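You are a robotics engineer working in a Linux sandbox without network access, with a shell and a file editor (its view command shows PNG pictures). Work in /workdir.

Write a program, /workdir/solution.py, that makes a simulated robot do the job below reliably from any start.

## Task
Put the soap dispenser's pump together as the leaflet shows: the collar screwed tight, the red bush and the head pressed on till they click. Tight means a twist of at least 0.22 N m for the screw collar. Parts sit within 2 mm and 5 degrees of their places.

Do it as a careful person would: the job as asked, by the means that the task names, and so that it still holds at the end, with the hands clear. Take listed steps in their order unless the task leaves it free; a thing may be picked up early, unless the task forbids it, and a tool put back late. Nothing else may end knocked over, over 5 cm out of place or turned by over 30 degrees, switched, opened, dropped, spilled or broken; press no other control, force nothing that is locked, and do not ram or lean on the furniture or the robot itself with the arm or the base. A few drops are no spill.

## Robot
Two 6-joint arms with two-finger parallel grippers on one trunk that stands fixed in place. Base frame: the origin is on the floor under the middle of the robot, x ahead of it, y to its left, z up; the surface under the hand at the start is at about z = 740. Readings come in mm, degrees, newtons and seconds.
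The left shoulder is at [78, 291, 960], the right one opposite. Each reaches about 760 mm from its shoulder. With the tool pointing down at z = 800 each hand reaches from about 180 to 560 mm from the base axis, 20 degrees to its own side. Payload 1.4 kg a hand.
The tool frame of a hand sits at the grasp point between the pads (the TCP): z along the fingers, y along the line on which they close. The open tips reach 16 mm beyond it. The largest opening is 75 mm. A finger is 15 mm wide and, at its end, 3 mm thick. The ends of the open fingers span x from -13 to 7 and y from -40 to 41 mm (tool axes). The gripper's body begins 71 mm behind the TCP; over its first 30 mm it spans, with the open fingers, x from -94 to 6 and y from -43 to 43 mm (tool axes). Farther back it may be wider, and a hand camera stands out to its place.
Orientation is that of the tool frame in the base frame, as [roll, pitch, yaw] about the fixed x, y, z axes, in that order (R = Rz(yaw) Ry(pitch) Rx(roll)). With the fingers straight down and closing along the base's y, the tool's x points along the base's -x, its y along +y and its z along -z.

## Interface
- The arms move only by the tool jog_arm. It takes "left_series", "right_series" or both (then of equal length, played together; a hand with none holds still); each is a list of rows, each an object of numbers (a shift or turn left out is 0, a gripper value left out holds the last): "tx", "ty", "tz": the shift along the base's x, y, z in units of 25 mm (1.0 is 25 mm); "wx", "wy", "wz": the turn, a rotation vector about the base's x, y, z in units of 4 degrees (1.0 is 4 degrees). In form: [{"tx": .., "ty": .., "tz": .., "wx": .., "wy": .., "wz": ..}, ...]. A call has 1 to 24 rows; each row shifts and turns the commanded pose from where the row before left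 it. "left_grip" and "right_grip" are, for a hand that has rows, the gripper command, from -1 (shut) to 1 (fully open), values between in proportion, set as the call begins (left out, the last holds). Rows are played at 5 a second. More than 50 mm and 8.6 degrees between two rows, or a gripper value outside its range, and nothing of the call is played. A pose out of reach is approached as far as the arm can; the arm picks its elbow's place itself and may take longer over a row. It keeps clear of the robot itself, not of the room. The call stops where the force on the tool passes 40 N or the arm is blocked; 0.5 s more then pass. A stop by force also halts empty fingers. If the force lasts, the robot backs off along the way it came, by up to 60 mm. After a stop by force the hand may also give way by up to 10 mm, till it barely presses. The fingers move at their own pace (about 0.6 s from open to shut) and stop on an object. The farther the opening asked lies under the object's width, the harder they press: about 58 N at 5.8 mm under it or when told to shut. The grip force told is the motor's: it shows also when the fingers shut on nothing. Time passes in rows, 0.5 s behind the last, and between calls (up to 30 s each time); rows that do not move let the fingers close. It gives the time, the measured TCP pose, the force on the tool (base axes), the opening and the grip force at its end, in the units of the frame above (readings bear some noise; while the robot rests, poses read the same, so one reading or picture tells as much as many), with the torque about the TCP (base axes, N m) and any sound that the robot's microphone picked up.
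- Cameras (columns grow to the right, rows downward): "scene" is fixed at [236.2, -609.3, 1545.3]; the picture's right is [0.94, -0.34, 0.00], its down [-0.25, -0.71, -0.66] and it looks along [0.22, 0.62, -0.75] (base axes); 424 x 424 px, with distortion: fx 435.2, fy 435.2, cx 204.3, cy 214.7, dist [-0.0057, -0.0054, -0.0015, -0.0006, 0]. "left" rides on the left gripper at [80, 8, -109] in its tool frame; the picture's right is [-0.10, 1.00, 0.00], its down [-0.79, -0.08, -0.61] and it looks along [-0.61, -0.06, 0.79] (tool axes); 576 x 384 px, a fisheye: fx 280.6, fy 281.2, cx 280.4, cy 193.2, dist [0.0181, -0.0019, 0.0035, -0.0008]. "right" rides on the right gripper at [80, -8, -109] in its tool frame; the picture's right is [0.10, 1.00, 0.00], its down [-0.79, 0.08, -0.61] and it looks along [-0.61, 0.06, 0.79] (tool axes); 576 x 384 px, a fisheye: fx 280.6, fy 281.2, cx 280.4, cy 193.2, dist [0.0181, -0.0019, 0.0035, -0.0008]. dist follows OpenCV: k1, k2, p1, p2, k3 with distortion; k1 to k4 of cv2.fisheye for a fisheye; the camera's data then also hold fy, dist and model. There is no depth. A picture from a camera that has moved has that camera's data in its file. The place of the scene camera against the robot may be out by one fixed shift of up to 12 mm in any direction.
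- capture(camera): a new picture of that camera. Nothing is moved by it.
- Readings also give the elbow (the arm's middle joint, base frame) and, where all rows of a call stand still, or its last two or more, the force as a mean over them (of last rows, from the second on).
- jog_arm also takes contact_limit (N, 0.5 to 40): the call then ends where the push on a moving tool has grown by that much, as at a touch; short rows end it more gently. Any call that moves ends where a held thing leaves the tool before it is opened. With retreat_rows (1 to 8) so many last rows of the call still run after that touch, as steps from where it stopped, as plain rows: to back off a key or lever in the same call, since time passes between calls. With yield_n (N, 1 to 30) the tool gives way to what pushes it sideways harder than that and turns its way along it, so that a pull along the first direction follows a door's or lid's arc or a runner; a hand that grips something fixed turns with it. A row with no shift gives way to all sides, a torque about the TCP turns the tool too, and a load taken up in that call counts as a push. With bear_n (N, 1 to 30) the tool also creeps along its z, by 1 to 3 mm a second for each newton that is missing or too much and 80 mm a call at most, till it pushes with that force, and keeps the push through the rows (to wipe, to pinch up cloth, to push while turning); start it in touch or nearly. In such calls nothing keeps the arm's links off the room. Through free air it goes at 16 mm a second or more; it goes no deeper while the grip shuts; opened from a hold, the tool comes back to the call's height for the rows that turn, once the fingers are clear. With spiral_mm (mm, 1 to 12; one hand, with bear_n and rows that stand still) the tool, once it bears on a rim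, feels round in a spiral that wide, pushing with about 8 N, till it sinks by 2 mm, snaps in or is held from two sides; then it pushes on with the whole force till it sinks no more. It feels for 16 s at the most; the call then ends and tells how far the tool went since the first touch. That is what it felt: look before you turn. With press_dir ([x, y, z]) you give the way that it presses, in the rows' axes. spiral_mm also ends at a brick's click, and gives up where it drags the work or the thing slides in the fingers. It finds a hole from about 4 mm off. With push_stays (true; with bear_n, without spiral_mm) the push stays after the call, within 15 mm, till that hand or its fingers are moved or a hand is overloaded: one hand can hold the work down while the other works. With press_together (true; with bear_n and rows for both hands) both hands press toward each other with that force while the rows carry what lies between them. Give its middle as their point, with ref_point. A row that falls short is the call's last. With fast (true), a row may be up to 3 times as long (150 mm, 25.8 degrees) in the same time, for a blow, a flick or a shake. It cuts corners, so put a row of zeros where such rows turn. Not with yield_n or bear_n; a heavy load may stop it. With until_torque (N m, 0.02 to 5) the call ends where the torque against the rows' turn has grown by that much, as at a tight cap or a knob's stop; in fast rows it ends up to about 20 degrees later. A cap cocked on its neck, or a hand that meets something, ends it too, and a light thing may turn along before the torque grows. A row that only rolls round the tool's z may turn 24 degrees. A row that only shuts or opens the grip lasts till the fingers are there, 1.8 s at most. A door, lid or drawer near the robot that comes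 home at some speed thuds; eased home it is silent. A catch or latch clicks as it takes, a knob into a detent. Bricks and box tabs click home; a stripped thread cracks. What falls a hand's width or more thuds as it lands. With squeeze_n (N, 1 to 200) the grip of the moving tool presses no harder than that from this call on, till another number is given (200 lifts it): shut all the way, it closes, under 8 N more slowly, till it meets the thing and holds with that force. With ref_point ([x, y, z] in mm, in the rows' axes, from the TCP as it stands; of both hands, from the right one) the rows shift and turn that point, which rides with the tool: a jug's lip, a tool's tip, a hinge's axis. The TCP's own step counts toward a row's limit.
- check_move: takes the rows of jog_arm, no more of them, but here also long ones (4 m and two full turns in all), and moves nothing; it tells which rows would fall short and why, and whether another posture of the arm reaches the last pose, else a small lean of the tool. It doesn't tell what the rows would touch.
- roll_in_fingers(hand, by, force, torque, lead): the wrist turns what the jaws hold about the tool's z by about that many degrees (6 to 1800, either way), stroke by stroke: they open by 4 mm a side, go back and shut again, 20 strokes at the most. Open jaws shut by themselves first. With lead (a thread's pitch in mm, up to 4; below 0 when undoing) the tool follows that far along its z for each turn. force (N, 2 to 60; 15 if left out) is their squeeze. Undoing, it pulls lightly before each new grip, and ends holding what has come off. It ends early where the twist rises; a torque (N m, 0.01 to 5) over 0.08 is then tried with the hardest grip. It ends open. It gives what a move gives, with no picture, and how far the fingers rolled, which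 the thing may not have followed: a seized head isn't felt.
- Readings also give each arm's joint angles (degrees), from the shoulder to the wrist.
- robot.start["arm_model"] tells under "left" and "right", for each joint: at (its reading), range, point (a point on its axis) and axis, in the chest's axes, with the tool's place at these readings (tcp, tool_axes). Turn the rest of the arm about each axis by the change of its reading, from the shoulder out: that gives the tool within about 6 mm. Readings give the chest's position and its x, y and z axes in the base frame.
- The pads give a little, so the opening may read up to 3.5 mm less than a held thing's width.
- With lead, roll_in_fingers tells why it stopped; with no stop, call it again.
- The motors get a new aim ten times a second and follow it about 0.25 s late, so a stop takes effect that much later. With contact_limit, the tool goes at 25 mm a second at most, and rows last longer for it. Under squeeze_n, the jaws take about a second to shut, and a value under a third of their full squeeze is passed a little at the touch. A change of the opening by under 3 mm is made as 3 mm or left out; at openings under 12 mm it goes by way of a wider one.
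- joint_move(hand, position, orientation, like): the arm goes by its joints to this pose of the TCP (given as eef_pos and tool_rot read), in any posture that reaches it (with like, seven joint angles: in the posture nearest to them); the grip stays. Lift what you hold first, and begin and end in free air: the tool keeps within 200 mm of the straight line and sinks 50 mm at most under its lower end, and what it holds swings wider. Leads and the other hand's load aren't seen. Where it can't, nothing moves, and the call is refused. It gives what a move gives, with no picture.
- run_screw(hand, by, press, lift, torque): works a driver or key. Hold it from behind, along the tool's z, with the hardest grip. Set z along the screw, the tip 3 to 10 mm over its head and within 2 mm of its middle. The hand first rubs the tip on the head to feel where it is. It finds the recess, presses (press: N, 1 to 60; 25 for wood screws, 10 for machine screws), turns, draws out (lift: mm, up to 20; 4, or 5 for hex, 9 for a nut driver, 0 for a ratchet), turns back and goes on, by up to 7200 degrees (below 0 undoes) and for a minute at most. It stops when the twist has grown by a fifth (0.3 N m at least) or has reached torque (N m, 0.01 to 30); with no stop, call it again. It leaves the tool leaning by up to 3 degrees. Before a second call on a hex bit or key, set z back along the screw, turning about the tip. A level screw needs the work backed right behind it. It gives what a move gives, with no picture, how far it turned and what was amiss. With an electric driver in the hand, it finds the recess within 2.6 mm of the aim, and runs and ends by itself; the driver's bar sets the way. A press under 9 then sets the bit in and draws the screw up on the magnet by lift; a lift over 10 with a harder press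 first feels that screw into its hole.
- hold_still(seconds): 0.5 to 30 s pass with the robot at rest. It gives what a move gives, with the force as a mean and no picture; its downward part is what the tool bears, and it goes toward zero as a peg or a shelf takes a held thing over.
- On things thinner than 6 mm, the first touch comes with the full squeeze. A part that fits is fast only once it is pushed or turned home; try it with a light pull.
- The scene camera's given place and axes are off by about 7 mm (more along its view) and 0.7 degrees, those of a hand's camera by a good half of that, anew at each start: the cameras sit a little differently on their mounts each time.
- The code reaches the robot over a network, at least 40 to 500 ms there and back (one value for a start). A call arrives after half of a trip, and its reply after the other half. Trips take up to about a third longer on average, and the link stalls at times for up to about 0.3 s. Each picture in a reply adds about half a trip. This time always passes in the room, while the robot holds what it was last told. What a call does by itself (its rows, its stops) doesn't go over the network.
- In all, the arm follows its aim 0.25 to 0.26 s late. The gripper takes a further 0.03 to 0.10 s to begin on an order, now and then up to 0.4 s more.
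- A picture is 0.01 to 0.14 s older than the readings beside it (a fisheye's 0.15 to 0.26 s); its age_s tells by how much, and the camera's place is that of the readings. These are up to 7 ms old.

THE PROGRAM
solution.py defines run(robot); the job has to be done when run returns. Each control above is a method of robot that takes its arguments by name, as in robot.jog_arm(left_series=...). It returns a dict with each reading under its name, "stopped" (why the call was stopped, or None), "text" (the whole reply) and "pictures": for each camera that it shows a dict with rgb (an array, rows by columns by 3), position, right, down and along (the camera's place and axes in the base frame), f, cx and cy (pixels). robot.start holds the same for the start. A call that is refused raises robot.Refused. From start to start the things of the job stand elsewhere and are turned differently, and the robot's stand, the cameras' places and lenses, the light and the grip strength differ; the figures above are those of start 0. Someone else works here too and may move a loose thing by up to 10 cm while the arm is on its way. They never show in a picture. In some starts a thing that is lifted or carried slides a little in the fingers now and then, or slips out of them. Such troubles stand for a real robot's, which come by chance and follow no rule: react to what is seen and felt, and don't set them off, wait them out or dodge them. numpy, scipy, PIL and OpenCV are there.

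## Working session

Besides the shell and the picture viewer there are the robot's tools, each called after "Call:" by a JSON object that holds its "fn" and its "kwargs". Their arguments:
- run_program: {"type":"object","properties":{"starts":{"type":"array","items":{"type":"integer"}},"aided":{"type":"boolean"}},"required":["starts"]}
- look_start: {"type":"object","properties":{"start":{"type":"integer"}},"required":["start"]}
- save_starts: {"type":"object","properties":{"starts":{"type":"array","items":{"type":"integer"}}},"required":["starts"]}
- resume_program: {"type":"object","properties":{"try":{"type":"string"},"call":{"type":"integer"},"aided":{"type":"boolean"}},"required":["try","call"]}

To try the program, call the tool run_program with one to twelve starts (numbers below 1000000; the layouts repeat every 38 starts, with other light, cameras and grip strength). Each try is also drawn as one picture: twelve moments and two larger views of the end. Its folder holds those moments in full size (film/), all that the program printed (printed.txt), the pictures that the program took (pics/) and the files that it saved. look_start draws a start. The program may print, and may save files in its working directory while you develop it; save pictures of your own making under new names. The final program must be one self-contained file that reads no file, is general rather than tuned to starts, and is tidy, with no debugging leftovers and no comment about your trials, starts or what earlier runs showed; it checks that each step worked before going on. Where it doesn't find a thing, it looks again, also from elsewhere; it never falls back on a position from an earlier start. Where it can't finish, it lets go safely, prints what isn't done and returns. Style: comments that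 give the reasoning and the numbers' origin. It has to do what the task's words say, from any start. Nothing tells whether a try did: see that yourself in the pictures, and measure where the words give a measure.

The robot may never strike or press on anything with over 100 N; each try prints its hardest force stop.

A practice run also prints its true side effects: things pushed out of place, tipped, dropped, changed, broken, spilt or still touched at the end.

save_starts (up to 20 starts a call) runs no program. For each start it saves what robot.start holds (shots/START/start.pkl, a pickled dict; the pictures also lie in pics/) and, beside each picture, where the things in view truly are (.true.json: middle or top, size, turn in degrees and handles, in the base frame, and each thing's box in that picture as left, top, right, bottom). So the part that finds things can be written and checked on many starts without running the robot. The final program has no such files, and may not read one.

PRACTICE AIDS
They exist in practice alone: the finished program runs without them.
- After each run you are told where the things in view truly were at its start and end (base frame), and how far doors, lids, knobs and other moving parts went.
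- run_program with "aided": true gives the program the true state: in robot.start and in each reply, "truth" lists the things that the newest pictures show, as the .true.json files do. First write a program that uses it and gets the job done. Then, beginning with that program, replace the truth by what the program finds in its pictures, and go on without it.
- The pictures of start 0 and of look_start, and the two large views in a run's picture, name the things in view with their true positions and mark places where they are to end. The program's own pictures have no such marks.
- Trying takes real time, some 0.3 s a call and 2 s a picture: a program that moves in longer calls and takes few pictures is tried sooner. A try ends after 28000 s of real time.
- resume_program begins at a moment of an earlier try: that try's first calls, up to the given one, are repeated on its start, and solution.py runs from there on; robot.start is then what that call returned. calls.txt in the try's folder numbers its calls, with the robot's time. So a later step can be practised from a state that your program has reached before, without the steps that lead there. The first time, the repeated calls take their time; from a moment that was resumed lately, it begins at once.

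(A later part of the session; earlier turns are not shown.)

```bash
cd /workdir && cat src/h_eyes.py src/i_find.py
```

```text
# ======================================================================================
# Looking: pictures go into the belief.
# ======================================================================================

def sight_blockers(arm, camera, skip=()):
    """Everything that may stand in the way of a camera at this pose, in its frame."""
    belief, back = arm.belief, inverse(camera)
    things = [(SHAPES[name], belief.at(name)) for name in SHAPES if belief.chain(name)[-1] and name not in skip]
    return [(solids, back @ T) for solids, T in things + [(gripper(arm.other.opening), arm.other.tool)]] + [
        (gripper(arm.opening), inverse(belief.values[arm.side + ' mount']))]


def landmarks(belief, but=None):
    return [name for name in ('long', 'short', 'bottle') if belief.frames.get(name) == 'room' and name != but]


def learn_mount(arm, view):
    """The fingers' outline tells how the camera sits on the hand.  Only their ends are alike."""
    belief = arm.belief
    seen = belief.fixed(np.eye(4)).seen_from(belief.own(arm.side + ' mount'))
    fit = Fit(view, gripper(arm.opening), seen.T, belief.doubt(seen),
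              trusted=lambda rows: (rows[:, 2] > -44) & on_rim(rows) & (np.abs(rows[:, 2] + 12.9) > 0.01))
    if fit.share > 0.6:
        belief.learn(seen, fit.info, fit.pull)
    return fit


def fit_thing(arm, view, name, noise=0.0):
    belief = arm.belief
    camera = belief.camera(arm.side)
    seen = belief.where(name).seen_from(camera)
    blockers = sight_blockers(arm, camera.T, [name])
    return seen, Fit(view, SHAPES[name], seen.T, belief.doubt(seen) + noise, blockers)


def shift_noise(belief, name):
    """How far a thing may have shifted unnoticed: in the fingers, on the bottle or over the table."""
    frame, middle = belief.frames[name], pose(SHAPES[name][0].middle)
    if frame != 'room':
        return adjoint(middle) @ (spread(4, 4, 4, 9, 9, 9) if frame in SIDES else spread(1, 1, 3, 3, 3, 9)) @ adjoint(middle).T
    A = adjoint(middle @ pose(R=belief.at(name)[:3, :3].T))
    return A @ spread(6, 6, 0.2, 0.3, 0.3, 5) @ A.T


def look(arm, names, view=None, steady=()):
    """Takes a picture and learns from each of the named things that is found about where the belief
    has it.  Returns name: True (found), False (in sight, but not there) or None (out of sight)."""
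    view, found, belief = view or arm.photo(), {}, arm.belief
    for name in names:
        seen, fit = fit_thing(arm, view, name)
        if name not in steady and fit.count >= 15 and (fit.share < 0.75 or fit.surprise > 4):
            noise = shift_noise(belief, name)
            _, wider = fit_thing(arm, view, name, noise)
            if wider.share > max(0.65, fit.share + (0.08 if fit.surprise < 4 else -0.05)):
                belief.loosen(name, noise)
                fit = wider
        found[name] = None if fit.count < 15 else bool(fit.share > 0.6 and fit.surprise < 4)
        if found[name]:
            belief.learn(seen, fit.info, fit.pull)
    return found


def table_grey(picture):
    """The table's colour in this camera: the commonest near-grey where the table should be."""
    view = View(picture, (100, 100, 100))
    camera = pose(picture['position'], np.c_[picture['right'], picture['down'], picture['along']])
    spots = np.array([(x, y, TABLE) for x in range(220, 640, 8) for y in range(-450, 450, 8)])
    pixels = view.pixel(carry(inverse(camera), spots))
    # The gripper fills the lower middle of the picture.
    pixels = pixels[view.shows(pixels) & (pixels[:, 1] < 150 + 0.4 * np.abs(pixels[:, 0] - 280))]
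    colours = sample(view.rgb, pixels[None])[0] + 1
    grey = np.median(colours, 0)
    for _ in range(3):
        ratio = np.log(colours / grey)
        grey = np.median(colours[(np.ptp(ratio, axis=1) < 0.12) & (np.abs(ratio.mean(1)) < 0.4)], 0)
    return grey


def vantage(arm, points, headings, best_heading, distances, dips, bodies=(), avoid=None):
    """A posture from which the arm's camera sees all the points past its own fingers and past the
    bodies.  `headings` and `dips` are directions of sight to choose from; `avoid` holds postures
    of the other arm to keep clear of."""
    middle, mount = np.mean(points, 0), arm.belief.values[arm.side + ' mount']
    options = np.array([(h, dip, d, aside, pitch) for h in headings for dip in dips for d in distances
                        for aside in (-40, -25, 0, 25, 40) for pitch in range(45 - dip, 90 - dip, 10)], float)
    turns = {key: hand_turn(*key) for key in {(h + aside, pitch) for h, _, _, aside, pitch in options}}
    tools = np.tile(np.eye(4), (len(options), 1, 1))
    tools[:, :3, :3] = [turns[h + aside, pitch] for h, _, _, aside, pitch in options]
    h, dip = np.radians(options[:, :2].T)
    sight = np.c_[np.cos(h) * np.cos(dip), np.sin(h) * np.cos(dip), -np.sin(dip)]
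    tools[:, :3, 3] = middle - options[:, 2:3] * sight - tools[:, :3, :3] @ mount[:3, 3]
    q = arm.motors_for(tools)
    cost = (options[:, 2] / 10 + np.abs(options[:, 0] - best_heading) / 5 + np.abs(options[:, 1] - np.median(dips)) / 5
            + np.abs(options[:, 3]) / 25 + np.abs(q[:, 4]) / 40)
    hand = [(gripper(OPEN), np.eye(4))]
    for k in np.argsort(cost)[:np.isfinite(cost).sum()]:
        local = carry(inverse(tools[k]), points)
        seen = unit(carry(inverse(mount), local))
        # The picture spans 39 degrees up and down and 57 to the sides.
        if (np.abs(seen[:, :2]) > (0.75, 0.56)).any() or hidden(local, mount[:3, 3], hand).any():
            continue
        if hidden(points, carry(tools[k], mount[:3, 3]), bodies).any():
            continue
        if any(clearance(arm, q[k:k + 1], opening, mind_other=False)[0] < 16 for opening in (OPEN, arm.opening)):
            continue
        if avoid is None or all(apart(arm, q[k:k + 1], opening, avoid)[0] > 20 for opening in (OPEN, arm.opening)):
            return q[k]
    return None


# ======================================================================================
# Finding things.  Pictures from several places are laid over each other as a map seen from
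# above: what really is at the map's height adds up, and the leaflet's drawings, the arms'
# shadows and the background do not.
# ======================================================================================

CELL = 3.0
MAP = np.stack(np.meshgrid(np.arange(170, 800, CELL), np.arange(-660, 660, CELL), indexing='ij'), -1)
BOARDS = ('long', 'short')
# Where the left hand takes its pictures of the table (x, y, z, heading, pitch); the right mirrors it.
SURVEY = [(300, 300, 1040, 0, 12), (250, 390, 1000, 30, 0), (400, 430, 1000, -50, 20),
          (410, 280, 1030, 0, 15), (420, 130, 1020, -25, 15), (300, 120, 1020, -15, 3)]
HOLDERS = {'tube': (128, 0, 0), 'piston': (64, 0, 0)}


def camera_of(view):
    arm = view.arm
    return arm.frames(view.q)[6] @ arm.belief.values[arm.side + ' mount']


def bodies_in(view, skip):
    """The hands and the known things, as (solids, pose) in the camera's frame."""
    belief, back = view.arm.belief, inverse(camera_of(view))
    own, other = view.hands
    return [(own, inverse(belief.values[view.arm.side + ' mount']))] + [
        (solids, back @ T) for solids, T in [other, *standing(belief, skip)]]


def uncovered(view, bodies):
    """A mask of the pixels that show none of the bodies.  Of a board's top only the rim counts."""
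    mask = np.ones(view.light.shape, np.uint8)
    for solids, T in bodies:
        for solid in solids:
            points = carry(T, solid.edges[0][::3])
            points = points[unit(points)[:, 2] > 0.2]
            pixels = view.pixel(points).astype(np.int32)
            if solid.colour == 'wood' and isinstance(solid, Block):
                mask[tuple(pixels[view.shows(pixels)].T[::-1])] = 0
            elif len(points):
                cv2.fillConvexPoly(mask, cv2.convexHull(pixels), 0)
    return cv2.erode(mask, disc(7))


def ground(belief, spots, skip=()):
    """The height of the table, or of a board, at each (x, y)."""
    points = np.insert(spots, 2, TABLE + 6, -1)
    on = [SHAPES[name][0].distance(carry(inverse(belief.at(name)), points)) < 0
          for name in BOARDS if name in belief.values and name not in skip]
    return TABLE + 12 * np.any(on, 0) + 0 * points[..., 2]


def chart(views, colour, height, skip=()):
    """How much each cell of the map, at a height above the ground, looks like a colour."""
    cells = np.dstack([MAP, ground(views[0].arm.belief, MAP) + height])
    total, weights = 0, 1e-6
    for view in views:
        points = carry(inverse(camera_of(view)), cells)
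        pixels = view.pixel(points)
        free = view.shows(pixels) * sample(uncovered(view, bodies_in(view, skip)), pixels)
        if colour == 'steel':
            like = sample(view.wires().likeness(colour), pixels)
        else:
            like = sample(view.likeness(colour), pixels)
        if colour in ('white', 'grey'):
            # These differ from the table only by being lighter or darker than what is round them.
            light = sample(np.log(view.soft.mean(2) + 10), pixels) * (1 if colour == 'white' else -1)
            like = like * ramp(cv2.morphologyEx(light, cv2.MORPH_TOPHAT, disc(13)), 0.03, 0.25)
        weight = free * (400 / norm(points)) ** 2
        total, weights = total + weight * like, weights + weight
    return (total / (weights + 0.3)).astype(np.float32)


def find_slab(picture, length, width):
    """The pose on the table in which a rectangle stands out best from a map, and its contrast."""
    coarse = cv2.blur(picture, (2, 2))[::2, ::2]
    offsets = np.stack(np.meshgrid(*[np.arange(-41, 42) * 2 * CELL] * 2, indexing='ij'), -1)
    best = (-np.inf,)
    for yaw in range(0, 180, 3):
        R = turn(yaw * EZ)
        beyond = (np.abs(offsets @ R[:2, :2]) - (length / 2, width / 2)).max(-1)
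        inside, border = beyond < 0, (beyond >= 0) & (beyond < 24)
        score = cv2.filter2D(coarse, -1, inside / inside.sum() - border / border.sum(), borderType=cv2.BORDER_REPLICATE)
        if score.max() > best[0]:
            best = score.max(), pose(np.r_[MAP[::2, ::2].reshape(-1, 2)[score.argmax()], TABLE], R)
    return best[::-1]


def rough_fit(view, name):
    """A fit of a board with a long reach: each point of its outline is drawn to the best step from
    wood to no wood within 30 pixels.  Teaches the belief, and returns (points that were
    already within 5 pixels, points in sight)."""
    belief = view.arm.belief
    belief.move(view.arm.side, view.q)
    seen, bodies = belief.where(name).seen_from(belief.camera(view.arm.side)), bodies_in(view, BOARDS)
    outline = Outline(view, SHAPES[name][:1], seen.T, bodies, 4.0, on_rim)
    if outline.count < 20:
        return 0, 0
    pixels, normals, J = outline.project(seen.T)
    t = np.arange(-36, 37)
    line = pixels[:, None] + normals[:, None] * t[:, None]
    wood = outline.likeness(line)
    bare = (1 - wood) * view.shows(line) * sample(uncovered(view, bodies), line)
    step = (cv2.blur(wood, (7, 1))[:, 3:-9] * cv2.blur(bare, (7, 1))[:, 9:-3]) * (1 - np.abs(t[6:-6]) / 100)
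    misses, found = t[6:-6][step.argmax(1)], step.max(1) > 0.35
    slack = spread(5, 5, 5, 1.5, 1.5, 1.5)
    prior, left = np.linalg.inv(belief.doubt(seen) + slack), 0 * misses
    for scale in (16, 8, 4, 4):
        weighed = J.T * found / (1 + (left / scale) ** 2) ** 2 / 6 ** 2
        left = misses - J @ np.linalg.solve(weighed @ J + prior, weighed @ misses)
    belief.learn(seen, *discounted(weighed @ J, weighed @ misses, slack))
    return np.sum(found & (np.abs(misses) < 5)), outline.count


def find_boards(arms, views):
    """Finds the two boards, and learns the arms' errors from how the pictures show them."""
    belief, now = arms[0].belief, [arm.q for arm in arms]
    wood, slabs = chart(views, 'wood', 12), []
    for _ in BOARDS:
        T, contrast = find_slab(wood, 290, 88)
        if contrast < 0.2:
            raise Trouble('the drying boards are not to be found')
        wood *= SHAPES['long'][0].distance(carry(inverse(T), np.insert(MAP, 2, TABLE + 6, -1))) > 15
        slabs.append(T)

    # Which board is which shows in its length.  The first fits start far off, so each round
    # hands on its poses, but not its trust in them.
    blank, trials = copy.deepcopy((belief.values, belief.cov)), []
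    for order in (slabs, slabs[::-1]):
        belief.values = copy.deepcopy(blank[0])
        for _ in range(4):
            belief.cov = blank[1].copy()
            for name, T in zip(BOARDS, order):
                belief.put(name, belief.values.get(name, T), spread(25, 25, 0.1, 0.1, 0.1, 3))
            share = np.divide(*np.sum([rough_fit(view, name) for view in views for name in BOARDS], 0))
        log('rough', share)
        trials.append((share, belief.values, belief.cov))
    _, belief.values, belief.cov = max(trials, key=lambda trial: trial[0])

    def support(name, T):
        belief.put(name, T, 0)
        share = refine(nearest(views, T.T[:3, 3], 5), name, T.T, spread(2, 2, 2, 0.5, 0.5, 0.5))[1]
        log('support', name, share)
        return share

    def calibrate(mm):
        slack = spread(*[mm] * 3, *[mm / 4] * 3)
        for view in views:
            belief.move(view.arm.side, view.q)
            for name in BOARDS:
                seen, fit = fit_thing(view.arm, view, name, slack)
                if fit.count > 60 and fit.share > 0.7 and fit.surprise < 4:
                    belief.learn(seen, *discounted(fit.info, fit.pull, slack))

    # Which way round each lies shows in its pegs.
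    for name in BOARDS:
        half = pose(R=turn(180 * EZ))
        if support(name, belief.own(name)) > support(name, belief.own(name) @ half):
            belief.put(name, belief.own(name) @ half, 0)
    calibrate(2)
    calibrate(0.5)
    for arm, q in zip(arms, now):
        belief.move(arm.side, q)


def nearest(views, point, count):
    """The views that show a point from the least distance."""
    rated = []
    for view in views:
        local = carry(inverse(camera_of(view)), [point])
        if view.shows(view.pixel(local), 15)[0] and not hidden(local, np.zeros(3), bodies_in(view, SHAPES))[0]:
            rated.append((norm(local[0]), view))
    return [view for _, view in sorted(rated, key=lambda pair: pair[0])[:count]]


def lowest(name, T):
    """The lowest point of a thing, in its own frame."""
    points = np.vstack([solid.edges[0] for solid in SHAPES[name]])
    return points[np.argmin(points @ T[2, :3])]


def floors_near(belief, name, spot):
    """The heights that a thing near a spot may rest on: it may overhang a board's edge."""
    return np.unique(ground(belief, spot + square([-12, 0, 12]), [name]))


def resting(belief, name, T):
    """As a measurement (information, pull): a thing's lowest point is on the table or a board."""
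    point = lowest(name, T)
    *spot, height = carry(T, point)
    H = np.r_[T[2, :3], np.radians(np.cross(point, T[2, :3]))] / 0.5
    return np.outer(H, H), H * min(floors_near(belief, name, spot) - height, key=abs) / 0.5


def refine(views, name, T, doubt):
    """Fits a resting thing's pose to several views together.  Each camera's place counts as known
    to a millimetre or so.  Returns the pose, the share of its outline that is found, and how
    closely the outline lies on edges of its colour."""
    slack, prior, guess = spread(1, 1, 1, 0.3, 0.3, 0.3), np.linalg.inv(doubt), T
    scenes = [(view, inverse(camera_of(view)), bodies_in(view, [name])) for view in views]
    for stage in range(4):
        fits = [Fit(view, SHAPES[name], back @ T, doubt + slack, bodies) for view, back, bodies in scenes]
        terms = [discounted(fit.info, fit.pull, slack) for fit in fits if fit.share > 0.45]
        if not terms:
            return T, 0, 0
        info, pull = map(sum, zip(*terms, *[resting(views[0].arm.belief, name, T)] * (stage > 0)))
        doubt = np.linalg.inv(info + prior)
        T = nudge(T, doubt @ (pull - prior @ gap(guess, T)))
    count = sum(fit.count for fit in fits) + 10
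    return T, *np.sum([(fit.share * fit.count, fit.closeness() * fit.count) for fit in fits if fit.count], 0) / count


def find_leaflet(views):
    """Its print is full of thin lines, like the spring.  The map shows them behind its lower edge."""
    T, contrast = find_slab(chart(views, 'steel', 0), 420, 60)
    T = T @ pose(R=turn((90 if T[0, 1] > 0 else -90) * EZ)) @ pose(-30 * EX)
    T, share, _ = refine(nearest(views, T[:3, 3], 6), 'leaflet', T, spread(5, 25, 0.1, 0.1, 0.1, 2))
    log('leaflet', contrast, share)
    return T


def attitudes(name):
    """The ways in which a part may lie, as one list of rotations for each tilt.  They are some 30
    degrees apart; long parts cannot lean, but need finer steps round the vertical."""
    if name in ('ring', 'bush', 'collar', 'head'):
        leans = [(tilt, max(1, round(12 * np.sin(np.radians(tilt))))) for tilt in range(0, 181, 30)]
    else:
        leans = [(0, 1)] + [(87, 24)] * (name != 'ball') + [(180, 1)] * (name == 'barrel')
    return [[turn(360 * k / count * EZ) @ turn(tilt * EY) @ turn(spin * EZ) for k in range(count)
             for spin in range(0, 360, 360 if name != 'head' else 24 if count > 1 else 12)] for tilt, count in leans]


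def middle_of(name):
    return (max(solid.high for solid in SHAPES[name] if isinstance(solid, Round)) / 2) * EZ


def spots_of(views, name, skip):
    """Where the map shows a part's colour, at the height of its middle as it stands or lies; and
    where it was before, or else its holder on the long board."""
    belief, solid, peaks = views[0].arm.belief, SHAPES[name][name == 'bottle'], []
    for height in (solid.middle[2], solid.radius)[:1 + (solid.middle[2] > 15)]:
        picture = cv2.GaussianBlur(chart(views, solid.colour, height, skip), (0, 0), 0.7 * solid.radius / CELL)
        tops = picture == cv2.dilate(picture, disc(11))
        peaks += zip(picture[tops], MAP[tops])
    spots = ([carry(belief.at(name), middle_of(name))[:2]] if name in belief.values else
             [carry(belief.at('long'), HOLDERS[name])[:2]] if name in HOLDERS else [])
    for strength, spot in sorted(peaks, key=lambda peak: -peak[0])[:4]:
        if strength > 0.5 * max(peak[0] for peak in peaks) and all(norm(spot - other) > 12 for other in spots):
            spots.append(spot)
    return spots


def likeliest(views, name, turns, spot):
    """Of the rotations, resting on the table or a board near a spot, the pose whose outline fits
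    the views best.  Each view in turn weeds out two thirds."""
    solids, middle, floors = SHAPES[name], middle_of(name), floors_near(views[0].arm.belief, name, spot)
    reach = 8 + middle[2] / 3
    shifts = np.array([(x, y, z) for x, y in square(np.linspace(-reach, reach, 13)) for z in floors - floors[-1]])
    poses = [pose(np.r_[spot, 0] - R @ middle, R) for R in turns]
    rated = [[shifted(T, (floors[-1] - carry(T, lowest(name, T))[2]) * EZ), 0 * shifts[:, 0], 10] for T in poses]
    for view in views:
        back, bodies = inverse(camera_of(view)), bodies_in(view, [name])
        for entry in rated:
            T, centre = back @ entry[0], carry(entry[0], middle)
            outline = Outline(view.wires() if name == 'spring' else view, solids, T, bodies, 4.0, on_rim)
            if outline.count > 3:
                moves = view.pixel(carry(back, centre + shifts)) - view.pixel(carry(back, centre))
                entry[1] += outline.count * outline.match(*outline.project(T)[:2], moves, 2.0)
                entry[2] += outline.count
        rated = sorted(rated, key=lambda entry: -entry[1].max() / entry[2])[:max(4, len(rated) // 3)]
    T, score, count = rated[0]
    return score.max() / count, shifted(T, shifts[score.argmax()])


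def recognise(views, name):
    """The pose in which a part fits the views best, and the share of its outline found there."""
    belief, middle, colour = views[0].arm.belief, adjoint(pose(middle_of(name))), SHAPES[name][0].colour
    # The map masks other things only where they could be taken for this one.
    skip = [other for other in SEATS if colour in HUES and SHAPES[other][0].colour != colour]
    rated, found = [], [(np.eye(4), 0, 0)]
    for spot in spots_of(views, name, [name, *skip, *BOARDS * (name != 'spring')]):
        near = nearest(views, np.r_[spot, TABLE + 25], 3)
        if near:
            rated += [(*likeliest(near, name, turns, spot), near) for turns in attitudes(name)]
    for score, T, near in rated:
        if score > 0.7 * max(entry[0] for entry in rated):
            lean = 1 if abs(T[2, 2]) > 0.99 else 12
            found.append(refine(near, name, T, middle @ spread(2.5, 2.5, 2.5, lean, lean, 12) @ middle.T))
            log('      try', name, T[:3, 3], '%.2f' % score, angle(T[:3, 2], EZ).round(), '->', angle(found[-1][0][:3, 2], EZ).round(), '%.2f' % found[-1][1], '%.2f' % found[-1][2])
    return max(found, key=lambda entry: entry[1] + 2 * entry[2])[:2]


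def lay(belief, name, T):
    """Takes in that a part rests at about this pose.  What stands nearly upright stands quite so,
    but for the tube, which hangs by its cup, and the piston: these have play in their holders."""
    flat, middle = abs(T[2, 2]) > np.cos(np.radians(6)), adjoint(pose(middle_of(name)))
    belief.put(name, T, middle @ spread(2, 2, 2, *[2 if flat else 5] * 2, 4) @ middle.T)
    if flat and name not in HOLDERS:
        level(belief, name)
    if not (flat and name == 'tube'):
        belief.learn(belief.where(name), *resting(belief, name, belief.at(name)))


def level(belief, name):
    known = belief.where(name)
    R = known.T[:3, :3]
    H = np.c_[np.zeros((2, 3)), R[:2]] / 0.1
    belief.learn(known, H.T @ H, H.T @ turn_vector(swing(R[:, 2], np.sign(R[2, 2]) * EZ))[:2] / 0.1)


def survey(arms, aside=0):
    """Pictures of the whole table, from places that are above anything on it.  `aside` turns them all."""
    views = []
    for arm, mirror in zip(arms, (1, -1)):
        travel(arm.other, HOME[arm.other.side])
        for x, y, z, heading, pitch in SURVEY:
            T = pose(np.subtract((x, mirror * y, z), SHOULDERS[arm.side]), hand_turn(mirror * (heading + aside), pitch))
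            travel(arm, joints_for(T), opening=None if arm.load else OPEN)
            views.append(arm.photo())
            if not arm.load:
                learn_mount(arm, views[-1])
            look(arm, landmarks(arm.belief), views[-1])
    return views


def search(views):
    """Looks for all parts that are missing.  The spring comes last, as any edge resembles it."""
    belief = views[0].arm.belief
    for name in ('bottle', 'barrel', 'collar', 'head', 'ring', 'bush', 'ball', 'tube', 'piston', 'spring'):
        if name not in belief.values:
            T, share = recognise(views, name)
            log('   search', name, '%.2f' % share, T[:3, 3], angle(T[:3, 2], EZ).round())
            if share > 0.6:
                lay(belief, name, T)
            for view in views:
                view.maps.clear()


def close_looks(arms, name, aside):
    """Two near pictures of a thing, from about `aside` degrees to the left and right."""
    belief, views = arms[0].belief, []
    middle = carry(belief.at(name), middle_of(name))
    reach = SHAPES[name][0].radius * 0.7
    points = middle + [(0, 0, 0), *np.c_[square([-reach, reach]), [0] * 4], (0, 0, SHAPES[name][0].extent / 2)]
    if name in HOLDERS and belief.at(name)[2, 2] > 0.9:
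        points = points + 32 * EZ * (points[:, 2:] == middle[2])
    # A thing that leans on a board has some of these points inside the board.
    points[:, 2] = np.maximum(points[:, 2], ground(belief, points[:, :2]) + 3)
    distances = np.array((140, 170, 200, 240)) + (80 if name == 'bottle' else 0)
    able = sorted((arm for arm in arms if not arm.load), key=lambda arm: norm(middle - SHOULDERS[arm.side]))
    for bodies, arm, way in itertools.product((standing(belief, [name]), ()), able, (1, -1)):
        own = bearing(arm, middle)
        q = vantage(arm, points, own + way * np.arange(10, 111, 20), own + way * aside, distances, (30, 40, 50, 65), bodies)
        if q is not None:
            make_way(arm, q[None])
            travel(arm, q, opening=OPEN)
            views.append(arm.photo())
            look(arm, landmarks(belief, name), views[-1])
            if len(views) == 2:
                break
    return views


def locate(arms, name):
    """Makes sure where a thing is on the table, and how it lies."""
    belief = arms[0].belief
    for aside, good in ((35, 0.76), (60, 0.72), (20, 0.68), (45, 0.64), (75, 0.6)):
        if name not in belief.values:
            search(survey(arms, (aside - 35) / 3))
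        if name in belief.values:
            before, views = carry(belief.at(name), middle_of(name)), close_looks(arms, name, aside)
            T, share = recognise(views, name) if views else (None, 0)
            log('   locate', name, len(views), '%.2f' % share)
            if share < 0.55:
                belief.forget(name)
                continue
            lay(belief, name, T)
            if share > good and norm(carry(T, middle_of(name)) - before) < 25:
                look(views[-1].arm, [name], views[-1])
                return
    raise Trouble('the %s is not to be found' % name)
```

```bash
cd /workdir && cat src/j_hands.py
```

```text
# ======================================================================================
# Taking a thing up, passing it from hand to hand, and setting it down.
# ======================================================================================

# How a thing is held to be put in: the height on it that the fingertips come down to, its width
# there, and the squeeze in N.  The rubber ring would go oval, so it is taken by its wall.
HOLDS = {'bottle': (127, 32, 40), 'ring': (6.3, 7, 12), 'barrel': (65, 31.5, 12),
         'tube': (64.5, 16, 12), 'ball': (2, 12, 8), 'spring': (22, 17, 12),
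         'piston': (52, 9, 20), 'bush': (7.5, 21, 30), 'collar': (8, 41, 20), 'head': (13, 32, 30)}
WALL = 12.5         # from the ring's axis to the middle of the fingers
ACROSS = (3, 33)    # height and width for taking the ring from outside, which only serves to shift it
# What lies on its side or upside down is first taken from its foot, so that the top stays free for
# the other hand: the heights that the fingertips may come up to, and the width there.
SPARES = {'bottle': [(75, 60)], 'ring': [(8.4, 7)], 'barrel': [(45, 21.6), (20, 21.6)], 'tube': [(45, 6)],
          'spring': [(17, 17)], 'piston': [(36, 9)], 'bush': [(10, 21), (5, 16)], 'collar': [(10, 41)],
          'head': [(10, 16)], 'ball': []}
HOVER = 35.0
STEEPEST = 56       # the most that the fingers may lean from a part's axis while it is put in

Grip = collections.namedtuple('Grip', 'cost arm T width opening')


def hand_on(floor, heading, pitch, aside=0):
    """The tool's pose, in a part's frame, with the lowest corner of the fingertips at `floor`.
    The corner is set off from the part's axis so that the axis crosses the pads."""
    R = hand_turn(heading, pitch)
    corner, sign = ((7, 0, 15.1), -1) if pitch >= 0 else ((-6, 0, 15.1), 1)
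    off = sign * np.interp(abs(pitch), (0, 45, 90), (6, 0, -4))
    return pose(turn(heading * EZ) @ (off, aside, floor) - R @ corner, R)


def by_wall(name, width):
    return name == 'ring' and width < 10


def grips_on(name, floor, width, pitches, heading):
    """Tool poses all round a part, and a cost for how far each one's pitch is from the handiest."""
    options = np.array([(heading + h, pitch, aside) for h in range(0, 360, 15) for pitch in pitches
                        for aside in ((WALL, -WALL) if by_wall(name, width) else (0,))])
    return np.array([hand_on(floor, *option) for option in options]), np.abs(np.abs(options[:, 1] - 5) - 10) / 15


def backed(T, distance):
    """Tool poses drawn back along the fingers."""
    return T @ pose(-distance * EZ)


def hand_balls(side, opening, T):
    balls = arm_balls(side, opening)[6]
    return np.einsum('nij,mj->nmi', T[:, :3, :3], balls[:, :3]) + T[:, None, :3, 3], balls[:, 3]


def openings_for(name, grips, width):
    """Openings to come in with, widest first, each with the grips in which the fingers then pass the
    part's own flanges and spout, and close on nothing else."""
    def passes(opening, back):
        return ball_clearance(*hand_balls('left', opening, backed(grips, back)), [(SHAPES[name], np.eye(4))]) > 0.2

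    closes = by_wall(name, width) or passes(width + 3, 0)
    return [(width + play, closes & np.all([passes(width + play, back) for back in (0, 6, 14)], 0)) for play in (14, 8, 4.5)]


def strain(q):
    """A cost that grows as the wrist leaves its middle and the joints near their ends."""
    margin = np.minimum(q - RANGES[:, 0], RANGES[:, 1] - q).min(-1)
    return np.nan_to_num(np.abs(q[..., 4]) / 20 + np.abs(q[..., 5]) / 60 + np.maximum(12 - margin, 0) / 3, nan=np.inf)


def rise_for(name):
    """How far a thing must rise to come free: the tube's stem is 60 mm deep in its holder."""
    return 72 if name == 'tube' else HOVER


def delivery(arm, name, grips):
    """The strain of holding a part over the bottle in each of the grips, turned as suits the arm best.
    The bottle's top is so high that a hand with its fingers straight down may not get there."""
    if name == 'bottle':
        return np.zeros(len(grips))
    tools = np.array([pose(arm.belief.at('bottle')[:3, 3], turn(h * EZ)) for h in range(0, 360, 15)])[:, None] @ grips
    return np.max([strain(arm.motors_for(shifted(tools, up * EZ))) for up in (SEATS[name].free, SEATS[name].above + 5)], 0).min(0)


def rate_grips(arms, name, grips, costs, width, deliver=False):
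    """Those of the grips with which a hand can get at a thing and lift it, best first."""
    T, rated = arms[0].belief.at(name), []
    openings = openings_for(name, grips, width)
    for arm in arms:
        stages = [backed(T @ grips, back) for back in (0, 6, 18, HOVER)] + [shifted(T @ grips, up * EZ) for up in (15, rise_for(name))]
        q = np.array([arm.motors_for(stage) for stage in stages])
        cost = costs + strain(q).max(0) + norm(T[:2, 3] - SHOULDERS[arm.side][:2]) / 200
        cost += 0.5 * delivery(arm, name, grips) if deliver else 0
        for k, (opening, passes) in enumerate(openings):
            some = np.flatnonzero(passes & np.isfinite(cost))
            room = np.array([clearance(arm, stage[some], opening, [name], mind_other=False) for stage in q])
            tight = np.maximum(6 - room[1:].min(0), 0) + 2 * np.maximum(1.5 - room[0], 0)
            rated += [Grip(cost[i] + 1.5 * k + more, arm, grips[i], width, opening)
                      for i, more, least in zip(some, tight, room.min(0)) if least > 0.3]
    return sorted(rated, key=lambda grip: grip.cost)


def choose_grip(arms, name):
    """A grip in which the thing can be put in; or else one from which the other hand can take it;
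    or else any in which it can be brought to a better place."""
    belief, (floor, width, _) = arms[0].belief, HOLDS[name]
    uphill = np.degrees(np.arctan2(*belief.at(name)[2, 1::-1]))
    direct = rate_grips(arms, name, *grips_on(name, floor, width, range(-35, STEEPEST, 10), uphill), width, True)
    if direct and direct[0].cost < 15:
        return direct[0]
    spares = []
    for top, span in SPARES[name]:
        grips, costs = grips_on(name, -top, span, range(-90, 91, 10), -uphill)
        spares += rate_grips(arms, name, pose(R=turn(180 * EX)) @ grips, 0 * costs, span)
    rated, tried = [(grip.cost, grip) for grip in direct[:1]], []
    for grip in sorted(spares, key=lambda grip: grip.cost):
        if len(tried) < 25 and len(rated) < 8 and all(angle(grip.T[:3, 2], T[:3, 2]) > 8 or arm is not grip.arm for arm, T in tried):
            tried.append((grip.arm, grip.T))
            rated += [(grip.cost + 5 + taken.cost, grip) for taken, _ in meetings(grip.arm, name, grip.T, grip.width)[:1]]
    if not rated:
        floor, width = ACROSS if name == 'ring' else (floor, width)
        others = rate_grips(arms, name, *grips_on(name, floor, width, range(-90, 91, 10), uphill), width)
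        if name == 'head':
            # Its spout may lie across the way.  From the spout's end to its back it is 57 mm long.
            grips = np.array([hand_on(12, 90 * way, pitch, -12.6 * way) for way in (1, -1) for pitch in range(-35, STEEPEST, 3)])
            others += rate_grips(arms, name, grips, np.zeros(len(grips)), 57)
        rated = [(grip.cost, grip) for grip in others + spares]
    if not rated:
        raise Trouble('no hand can get at the ' + name)
    return min(rated, key=lambda pair: pair[0])[1]


def clasp(name, grip):
    """The shut fingers leave a thing as it was, but for bringing it to their middle.  The ring's
    wall is pinched where it is soft, and the ring tips by up to 13 degrees."""
    arm, belief, soft = grip.arm, grip.arm.belief, by_wall(name, grip.width)
    held = inverse(arm.tool) @ belief.at(name)
    height = carry(inverse(held), 11 * EZ)[2]
    A = adjoint(inverse(held) @ pose(carry(held, height * EZ)))
    noise = spread(1, 2, 1.5, 8, 4, 5) if soft else spread(0.3, 4, 0.3, 5, 1.5, 5)
    belief.attach(name, arm.side, A @ noise @ A.T)
    arm.load, arm.width = name, grip.width
    if not soft:
        middle = belief.own(name) @ pose(height * EZ)
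        across, off = middle.T[1, :3], middle.T[1, 3] - inverse(grip.T)[1, 3]
        H = np.array([np.r_[across, 0, 0, 0] / 0.15, np.r_[0, 0, 0, np.cross(EZ, across)] / 1.0])
        belief.learn(middle, H.T @ H, -H.T @ (off / 0.15, np.degrees(across[2]) / 1.0))


def grasp(name, grip):
    """Comes in along the fingers, looking on the way, and shuts them on the thing."""
    arm, belief = grip.arm, grip.arm.belief
    log('grasp', name, arm.side, 'cost %.1f' % grip.cost, 'opening', grip.opening, 'pitch %.0f' % angle(-grip.T[:3, 2], EZ))
    arm.fingers(grip.opening)
    travel(arm, arm.motors_for(backed(belief.at(name) @ grip.T, HOVER)))
    planned = belief.at(name)
    for back in (14, 0):
        found = look(arm, [name] + landmarks(belief, name))[name]
        if not found or norm(gap(planned, belief.at(name))[:3]) > 12:
            raise Trouble('the %s is not where it was' % name)
        arm.line(backed(belief.at(name) @ grip.T, back))
    look(arm, [name])
    ok = arm.settle(belief.at(name) @ grip.T, 13 * EZ, across=1.0, along=0.7, tilt=2.5, axis=belief.at(name)[:3, 2])
    log('   at grip', ok, gap(arm.tool, belief.at(name) @ grip.T))
    arm.fingers(0, HOLDS[name][2])
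    log('   shut', arm.opening, arm.reply[arm.side + '_grasp_force'])
    # The pads give, so the opening reads up to 3.5 mm less than the width; the ring gives far more.
    if not (-20 if (name, grip.width) == ('ring', ACROSS[1]) else -4) < arm.opening - grip.width < 2.5:
        arm.fingers(grip.opening)
        raise Trouble('the fingers did not close on the ' + name)
    clasp(name, grip)


def sees_load(arm):
    return look(arm, [arm.load])[arm.load]


def take_hold(arms, name):
    """Shuts a hand on a thing.  Returns its arm."""
    grip = choose_grip(arms, name)
    arm = grip.arm
    make_way(arm, arm.motors_for(np.array([backed(arm.belief.at(name) @ grip.T, back) for back in (0, HOVER)])))
    grasp(name, grip)
    return arm


def pick(arms, name):
    arm = take_hold(arms, name)
    arm.line(shifted(arm.tool, rise_for(name) * EZ))
    return arm


def fingertips(arm):
    """The height on the load that the fingers come down to."""
    corners = [(x, y * (arm.opening / 2 + 1), 15.1) for x in (7, -6) for y in (1, -1)]
    return carry(inverse(arm.belief.values[arm.load]), corners)[:, 2].min()


def held_well(arm):
    """Whether the load can be put in as it is held."""
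    floor, width, _ = HOLDS[arm.load]
    lean = angle(-arm.belief.values[arm.load][:3, 2], EZ)
    log('   in hand', arm.load, 'lean %.0f tips %.1f opening %.1f' % (lean, fingertips(arm), arm.opening), arm.belief.values[arm.load][:3, 3])
    fits = arm.load == 'ball' or lean < STEEPEST + 6 and fingertips(arm) > floor - 5 and arm.opening < width + 3
    return fits and np.isfinite(delivery(arm, arm.load, inverse(arm.belief.values[arm.load])[None])[0])


def meetings(giver, name, given, width):
    """Ways for the other hand to take a part that the giver holds with its tool at `given` in the
    part's frame: a list of (the taker's Grip, the giver's posture), empty if there is none."""
    taker, (floor, taken_width, _) = giver.other, HOLDS[name]
    grips, costs = grips_on(name, floor, taken_width, (0, 15, 30), np.degrees(np.arctan2(*given[1::-1, 1])))
    costs += 0.5 * delivery(taker, name, grips)

    def hand_gaps(own, other):
        centres, radii = hand_balls(taker.side, own[0], backed(grips, own[1]))
        theirs, sizes = hand_balls(giver.side, other[0], backed(given[None], other[1]))
        return ((cdist(centres.reshape(-1, 3), theirs[0]) - sizes).min(1).reshape(len(grips), -1) - radii).min(1)

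    # How the two hands clear each other depends on the grips alone: as the taker comes in and
    # shuts, and as the giver opens and leaves.
    shut = np.min([hand_gaps((taken_width, 0), other) for other in ((width, 0), (width + 7, 0), (width + 7, 15))], 0)
    options = []
    for k, (opening, passes) in enumerate(openings_for(name, grips, taken_width)):
        gaps = np.min([shut] + [hand_gaps((opening, back), (width, 0)) for back in (0, 12, HOVER)], 0)
        options += [Grip(costs[i] + k + 2 * max(5 - gaps[i], 0), taker, grips[i], taken_width, opening)
                    for i in np.flatnonzero(passes & (gaps > 1) & np.isfinite(costs))]
    options = sorted(options, key=lambda grip: grip.cost)[:16]
    if not options:
        return []

    # Where they meet is drawn by lot from the space in front of the robot, low places preferred.
    lot = np.random.default_rng(0)
    parts = np.tile(np.eye(4), (12000, 1, 1))
    parts[:, :3, :3] = Rotation.random(len(parts), lot).as_matrix()
    parts[:, :3, 3] = lot.uniform((300, -130, 850), (520, 130, 1020), (len(parts), 3))
    q = np.array([giver.motors_for(backed(parts @ given, back)) for back in (0, HOVER)])
    own = strain(q).max(0) + (parts[:, 2, 3] - 850) / 100
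    some = np.argsort(own)[:min(800, np.isfinite(own).sum())]
    theirs = np.array([[taker.motors_for(backed(parts[some] @ grip.T, back)) for grip in options] for back in (0, HOVER)])
    cost = own[some] + strain(theirs).max(0) + [[grip.cost] for grip in options]
    for k, i in zip(*np.unravel_index(np.argsort(cost, None)[:min(300, np.isfinite(cost).sum())], cost.shape)):
        grip, postures = options[k], q[:, some[i]]
        room = min(clearance(arm, stages, OPEN, [name], mind_other=False).min() for arm, stages in ((giver, postures), (taker, theirs[:, k, i])))
        if room > 20 and apart(taker, theirs[:, k, i], grip.opening, postures[:1], width).min() > 1:
            return [(grip._replace(cost=cost[k, i]), postures[0])]
    return []


def hand_over(giver):
    """Passes the load to the other hand, which takes it the right way round.  Returns whether
    there was a way to."""
    name, taker = giver.load, giver.other
    ways = meetings(giver, name, inverse(giver.belief.values[name]), giver.width)
    if not ways:
        return False
    grip, posture = ways[0]
    make_way(giver, posture[None])
    travel(giver, posture, 25)
    sees_load(giver)
    grasp(name, grip)
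    giver.load, giver.sag = None, np.zeros(6)
    giver.fingers(giver.width + 7)
    giver.line(backed(giver.tool, HOVER))
    travel(giver, HOME[giver.side])
    return True


def upright_at(arm, R, point):
    """The tool's pose nearest to the rotation R that holds the load upright with its foot at a point."""
    held = arm.belief.values[arm.load]
    R = swing(R @ held[:3, 2], EZ) @ R
    return pose(point - R @ held[:3, 3], R)


def choose_heading(arm, point, rise, skip=()):
    """The hand's best rotation for holding its load upright at a point and `rise` above it."""
    first = upright_at(arm, arm.tool[:3, :3], point)[:3, :3]
    tools = np.array([upright_at(arm, turn(h * EZ) @ first, point) for h in range(0, 360, 6)])
    q = np.array([arm.motors_for(shifted(tools, up * EZ)) for up in (0, rise)])
    room = np.min([clearance(arm, stage, skip=skip, mind_other=False) for stage in q], 0)
    cost = np.where(room > 3, strain(q).max(0) + np.maximum(12 - room, 0) / 3, np.inf)
    if not np.isfinite(cost.min()):
        raise Trouble('the %s arm cannot bring the %s there' % (arm.side, arm.load))
    return tools[cost.argmin(), :3, :3]


def release(arm, frame, noise, rise=HOVER):
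    arm.belief.attach(arm.load, frame, noise)
    play, arm.load = 7 if by_wall(arm.load, arm.width) else 9, None
    arm.fingers(arm.width + play)
    # Fingers that are stopped on their way open would lift what they press on.
    if arm.opening < arm.width + play - 3:
        arm.fingers(arm.opening - 0.5)
    arm.sag = np.zeros(6)
    arm.line(shifted(arm.tool, rise * EZ))


def landing(arm, R, spot):
    """The tool's pose with the rotation R in which the load touches the table at a spot."""
    name = arm.load
    T = pose(R=R) @ arm.belief.values[name]
    return pose(np.r_[spot - carry(T, middle_of(name))[:2], TABLE - carry(T, lowest(name, T))[2]], R)


def choose_landing(arm, spot):
    """The hand's rotation for setting its load down: so that it stands, or else lies flat.  The
    ring and the collar are so squat that they drop back onto their feet from 45 degrees."""
    name, held = arm.load, arm.belief.values[arm.load]
    pitches = np.arange(-36, 61, 3)
    tilts = angle(np.array([hand_turn(0, pitch) @ held[:3, 2] for pitch in pitches]), EZ)
    falls = np.minimum(tilts * (0.25 if name in ('ring', 'collar') else 1), 13 + np.abs(tilts - 90))
    for k in np.argsort(falls * (name != 'ball') + np.abs(pitches - 15) / 20):
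        R = hand_turn(0, pitches[k])
        first = landing(arm, swing(R @ held[:3, 2], EZ) @ R if tilts[k] < 8 else R, spot)
        tools = np.array([pose(np.r_[spot, 0], turn(h * EZ)) @ shifted(first, -np.r_[spot, 0]) for h in range(0, 360, 10)])
        q = np.array([arm.motors_for(shifted(tools, up * EZ)) for up in (0, HOVER)])
        room = np.min([clearance(arm, stage, arm.width + 9, mind_other=False) for stage in q], 0)
        cost = np.where(room > 0.5, strain(q).max(0) + np.maximum(8 - room, 0) / 3, np.inf)
        if np.isfinite(cost.min()):
            return tools[cost.argmin(), :3, :3]
    raise Trouble('the %s arm cannot set the %s down' % (arm.side, name))


def set_down(arm, spot):
    """Puts the load on the table and lets go."""
    belief, name = arm.belief, arm.load
    # The first picture over the spot may show that the load hangs otherwise than was thought.
    for _ in range(2):
        R = choose_landing(arm, spot)
        above = arm.motors_for(shifted(landing(arm, R, spot), HOVER * EZ))
        make_way(arm, above[None])
        travel(arm, above, 25)
        look(arm, [name] + landmarks(belief))
    goal = landing(arm, R, spot)
    arm.line(shifted(goal, 6 * EZ))
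    arm.settle(shifted(goal, 4 * EZ), belief.values[name][:3, 3], across=5, along=2, tilt=1.2)
    arm.line(shifted(goal, -4 * EZ), 3, free=False)
    log('   down', belief.at(name)[:3, 3], 'tilt %.0f' % angle(belief.at(name)[:3, 2], EZ), arm.force)
    release(arm, 'room', spread(3, 3, 2, 2, 2, 2))
```

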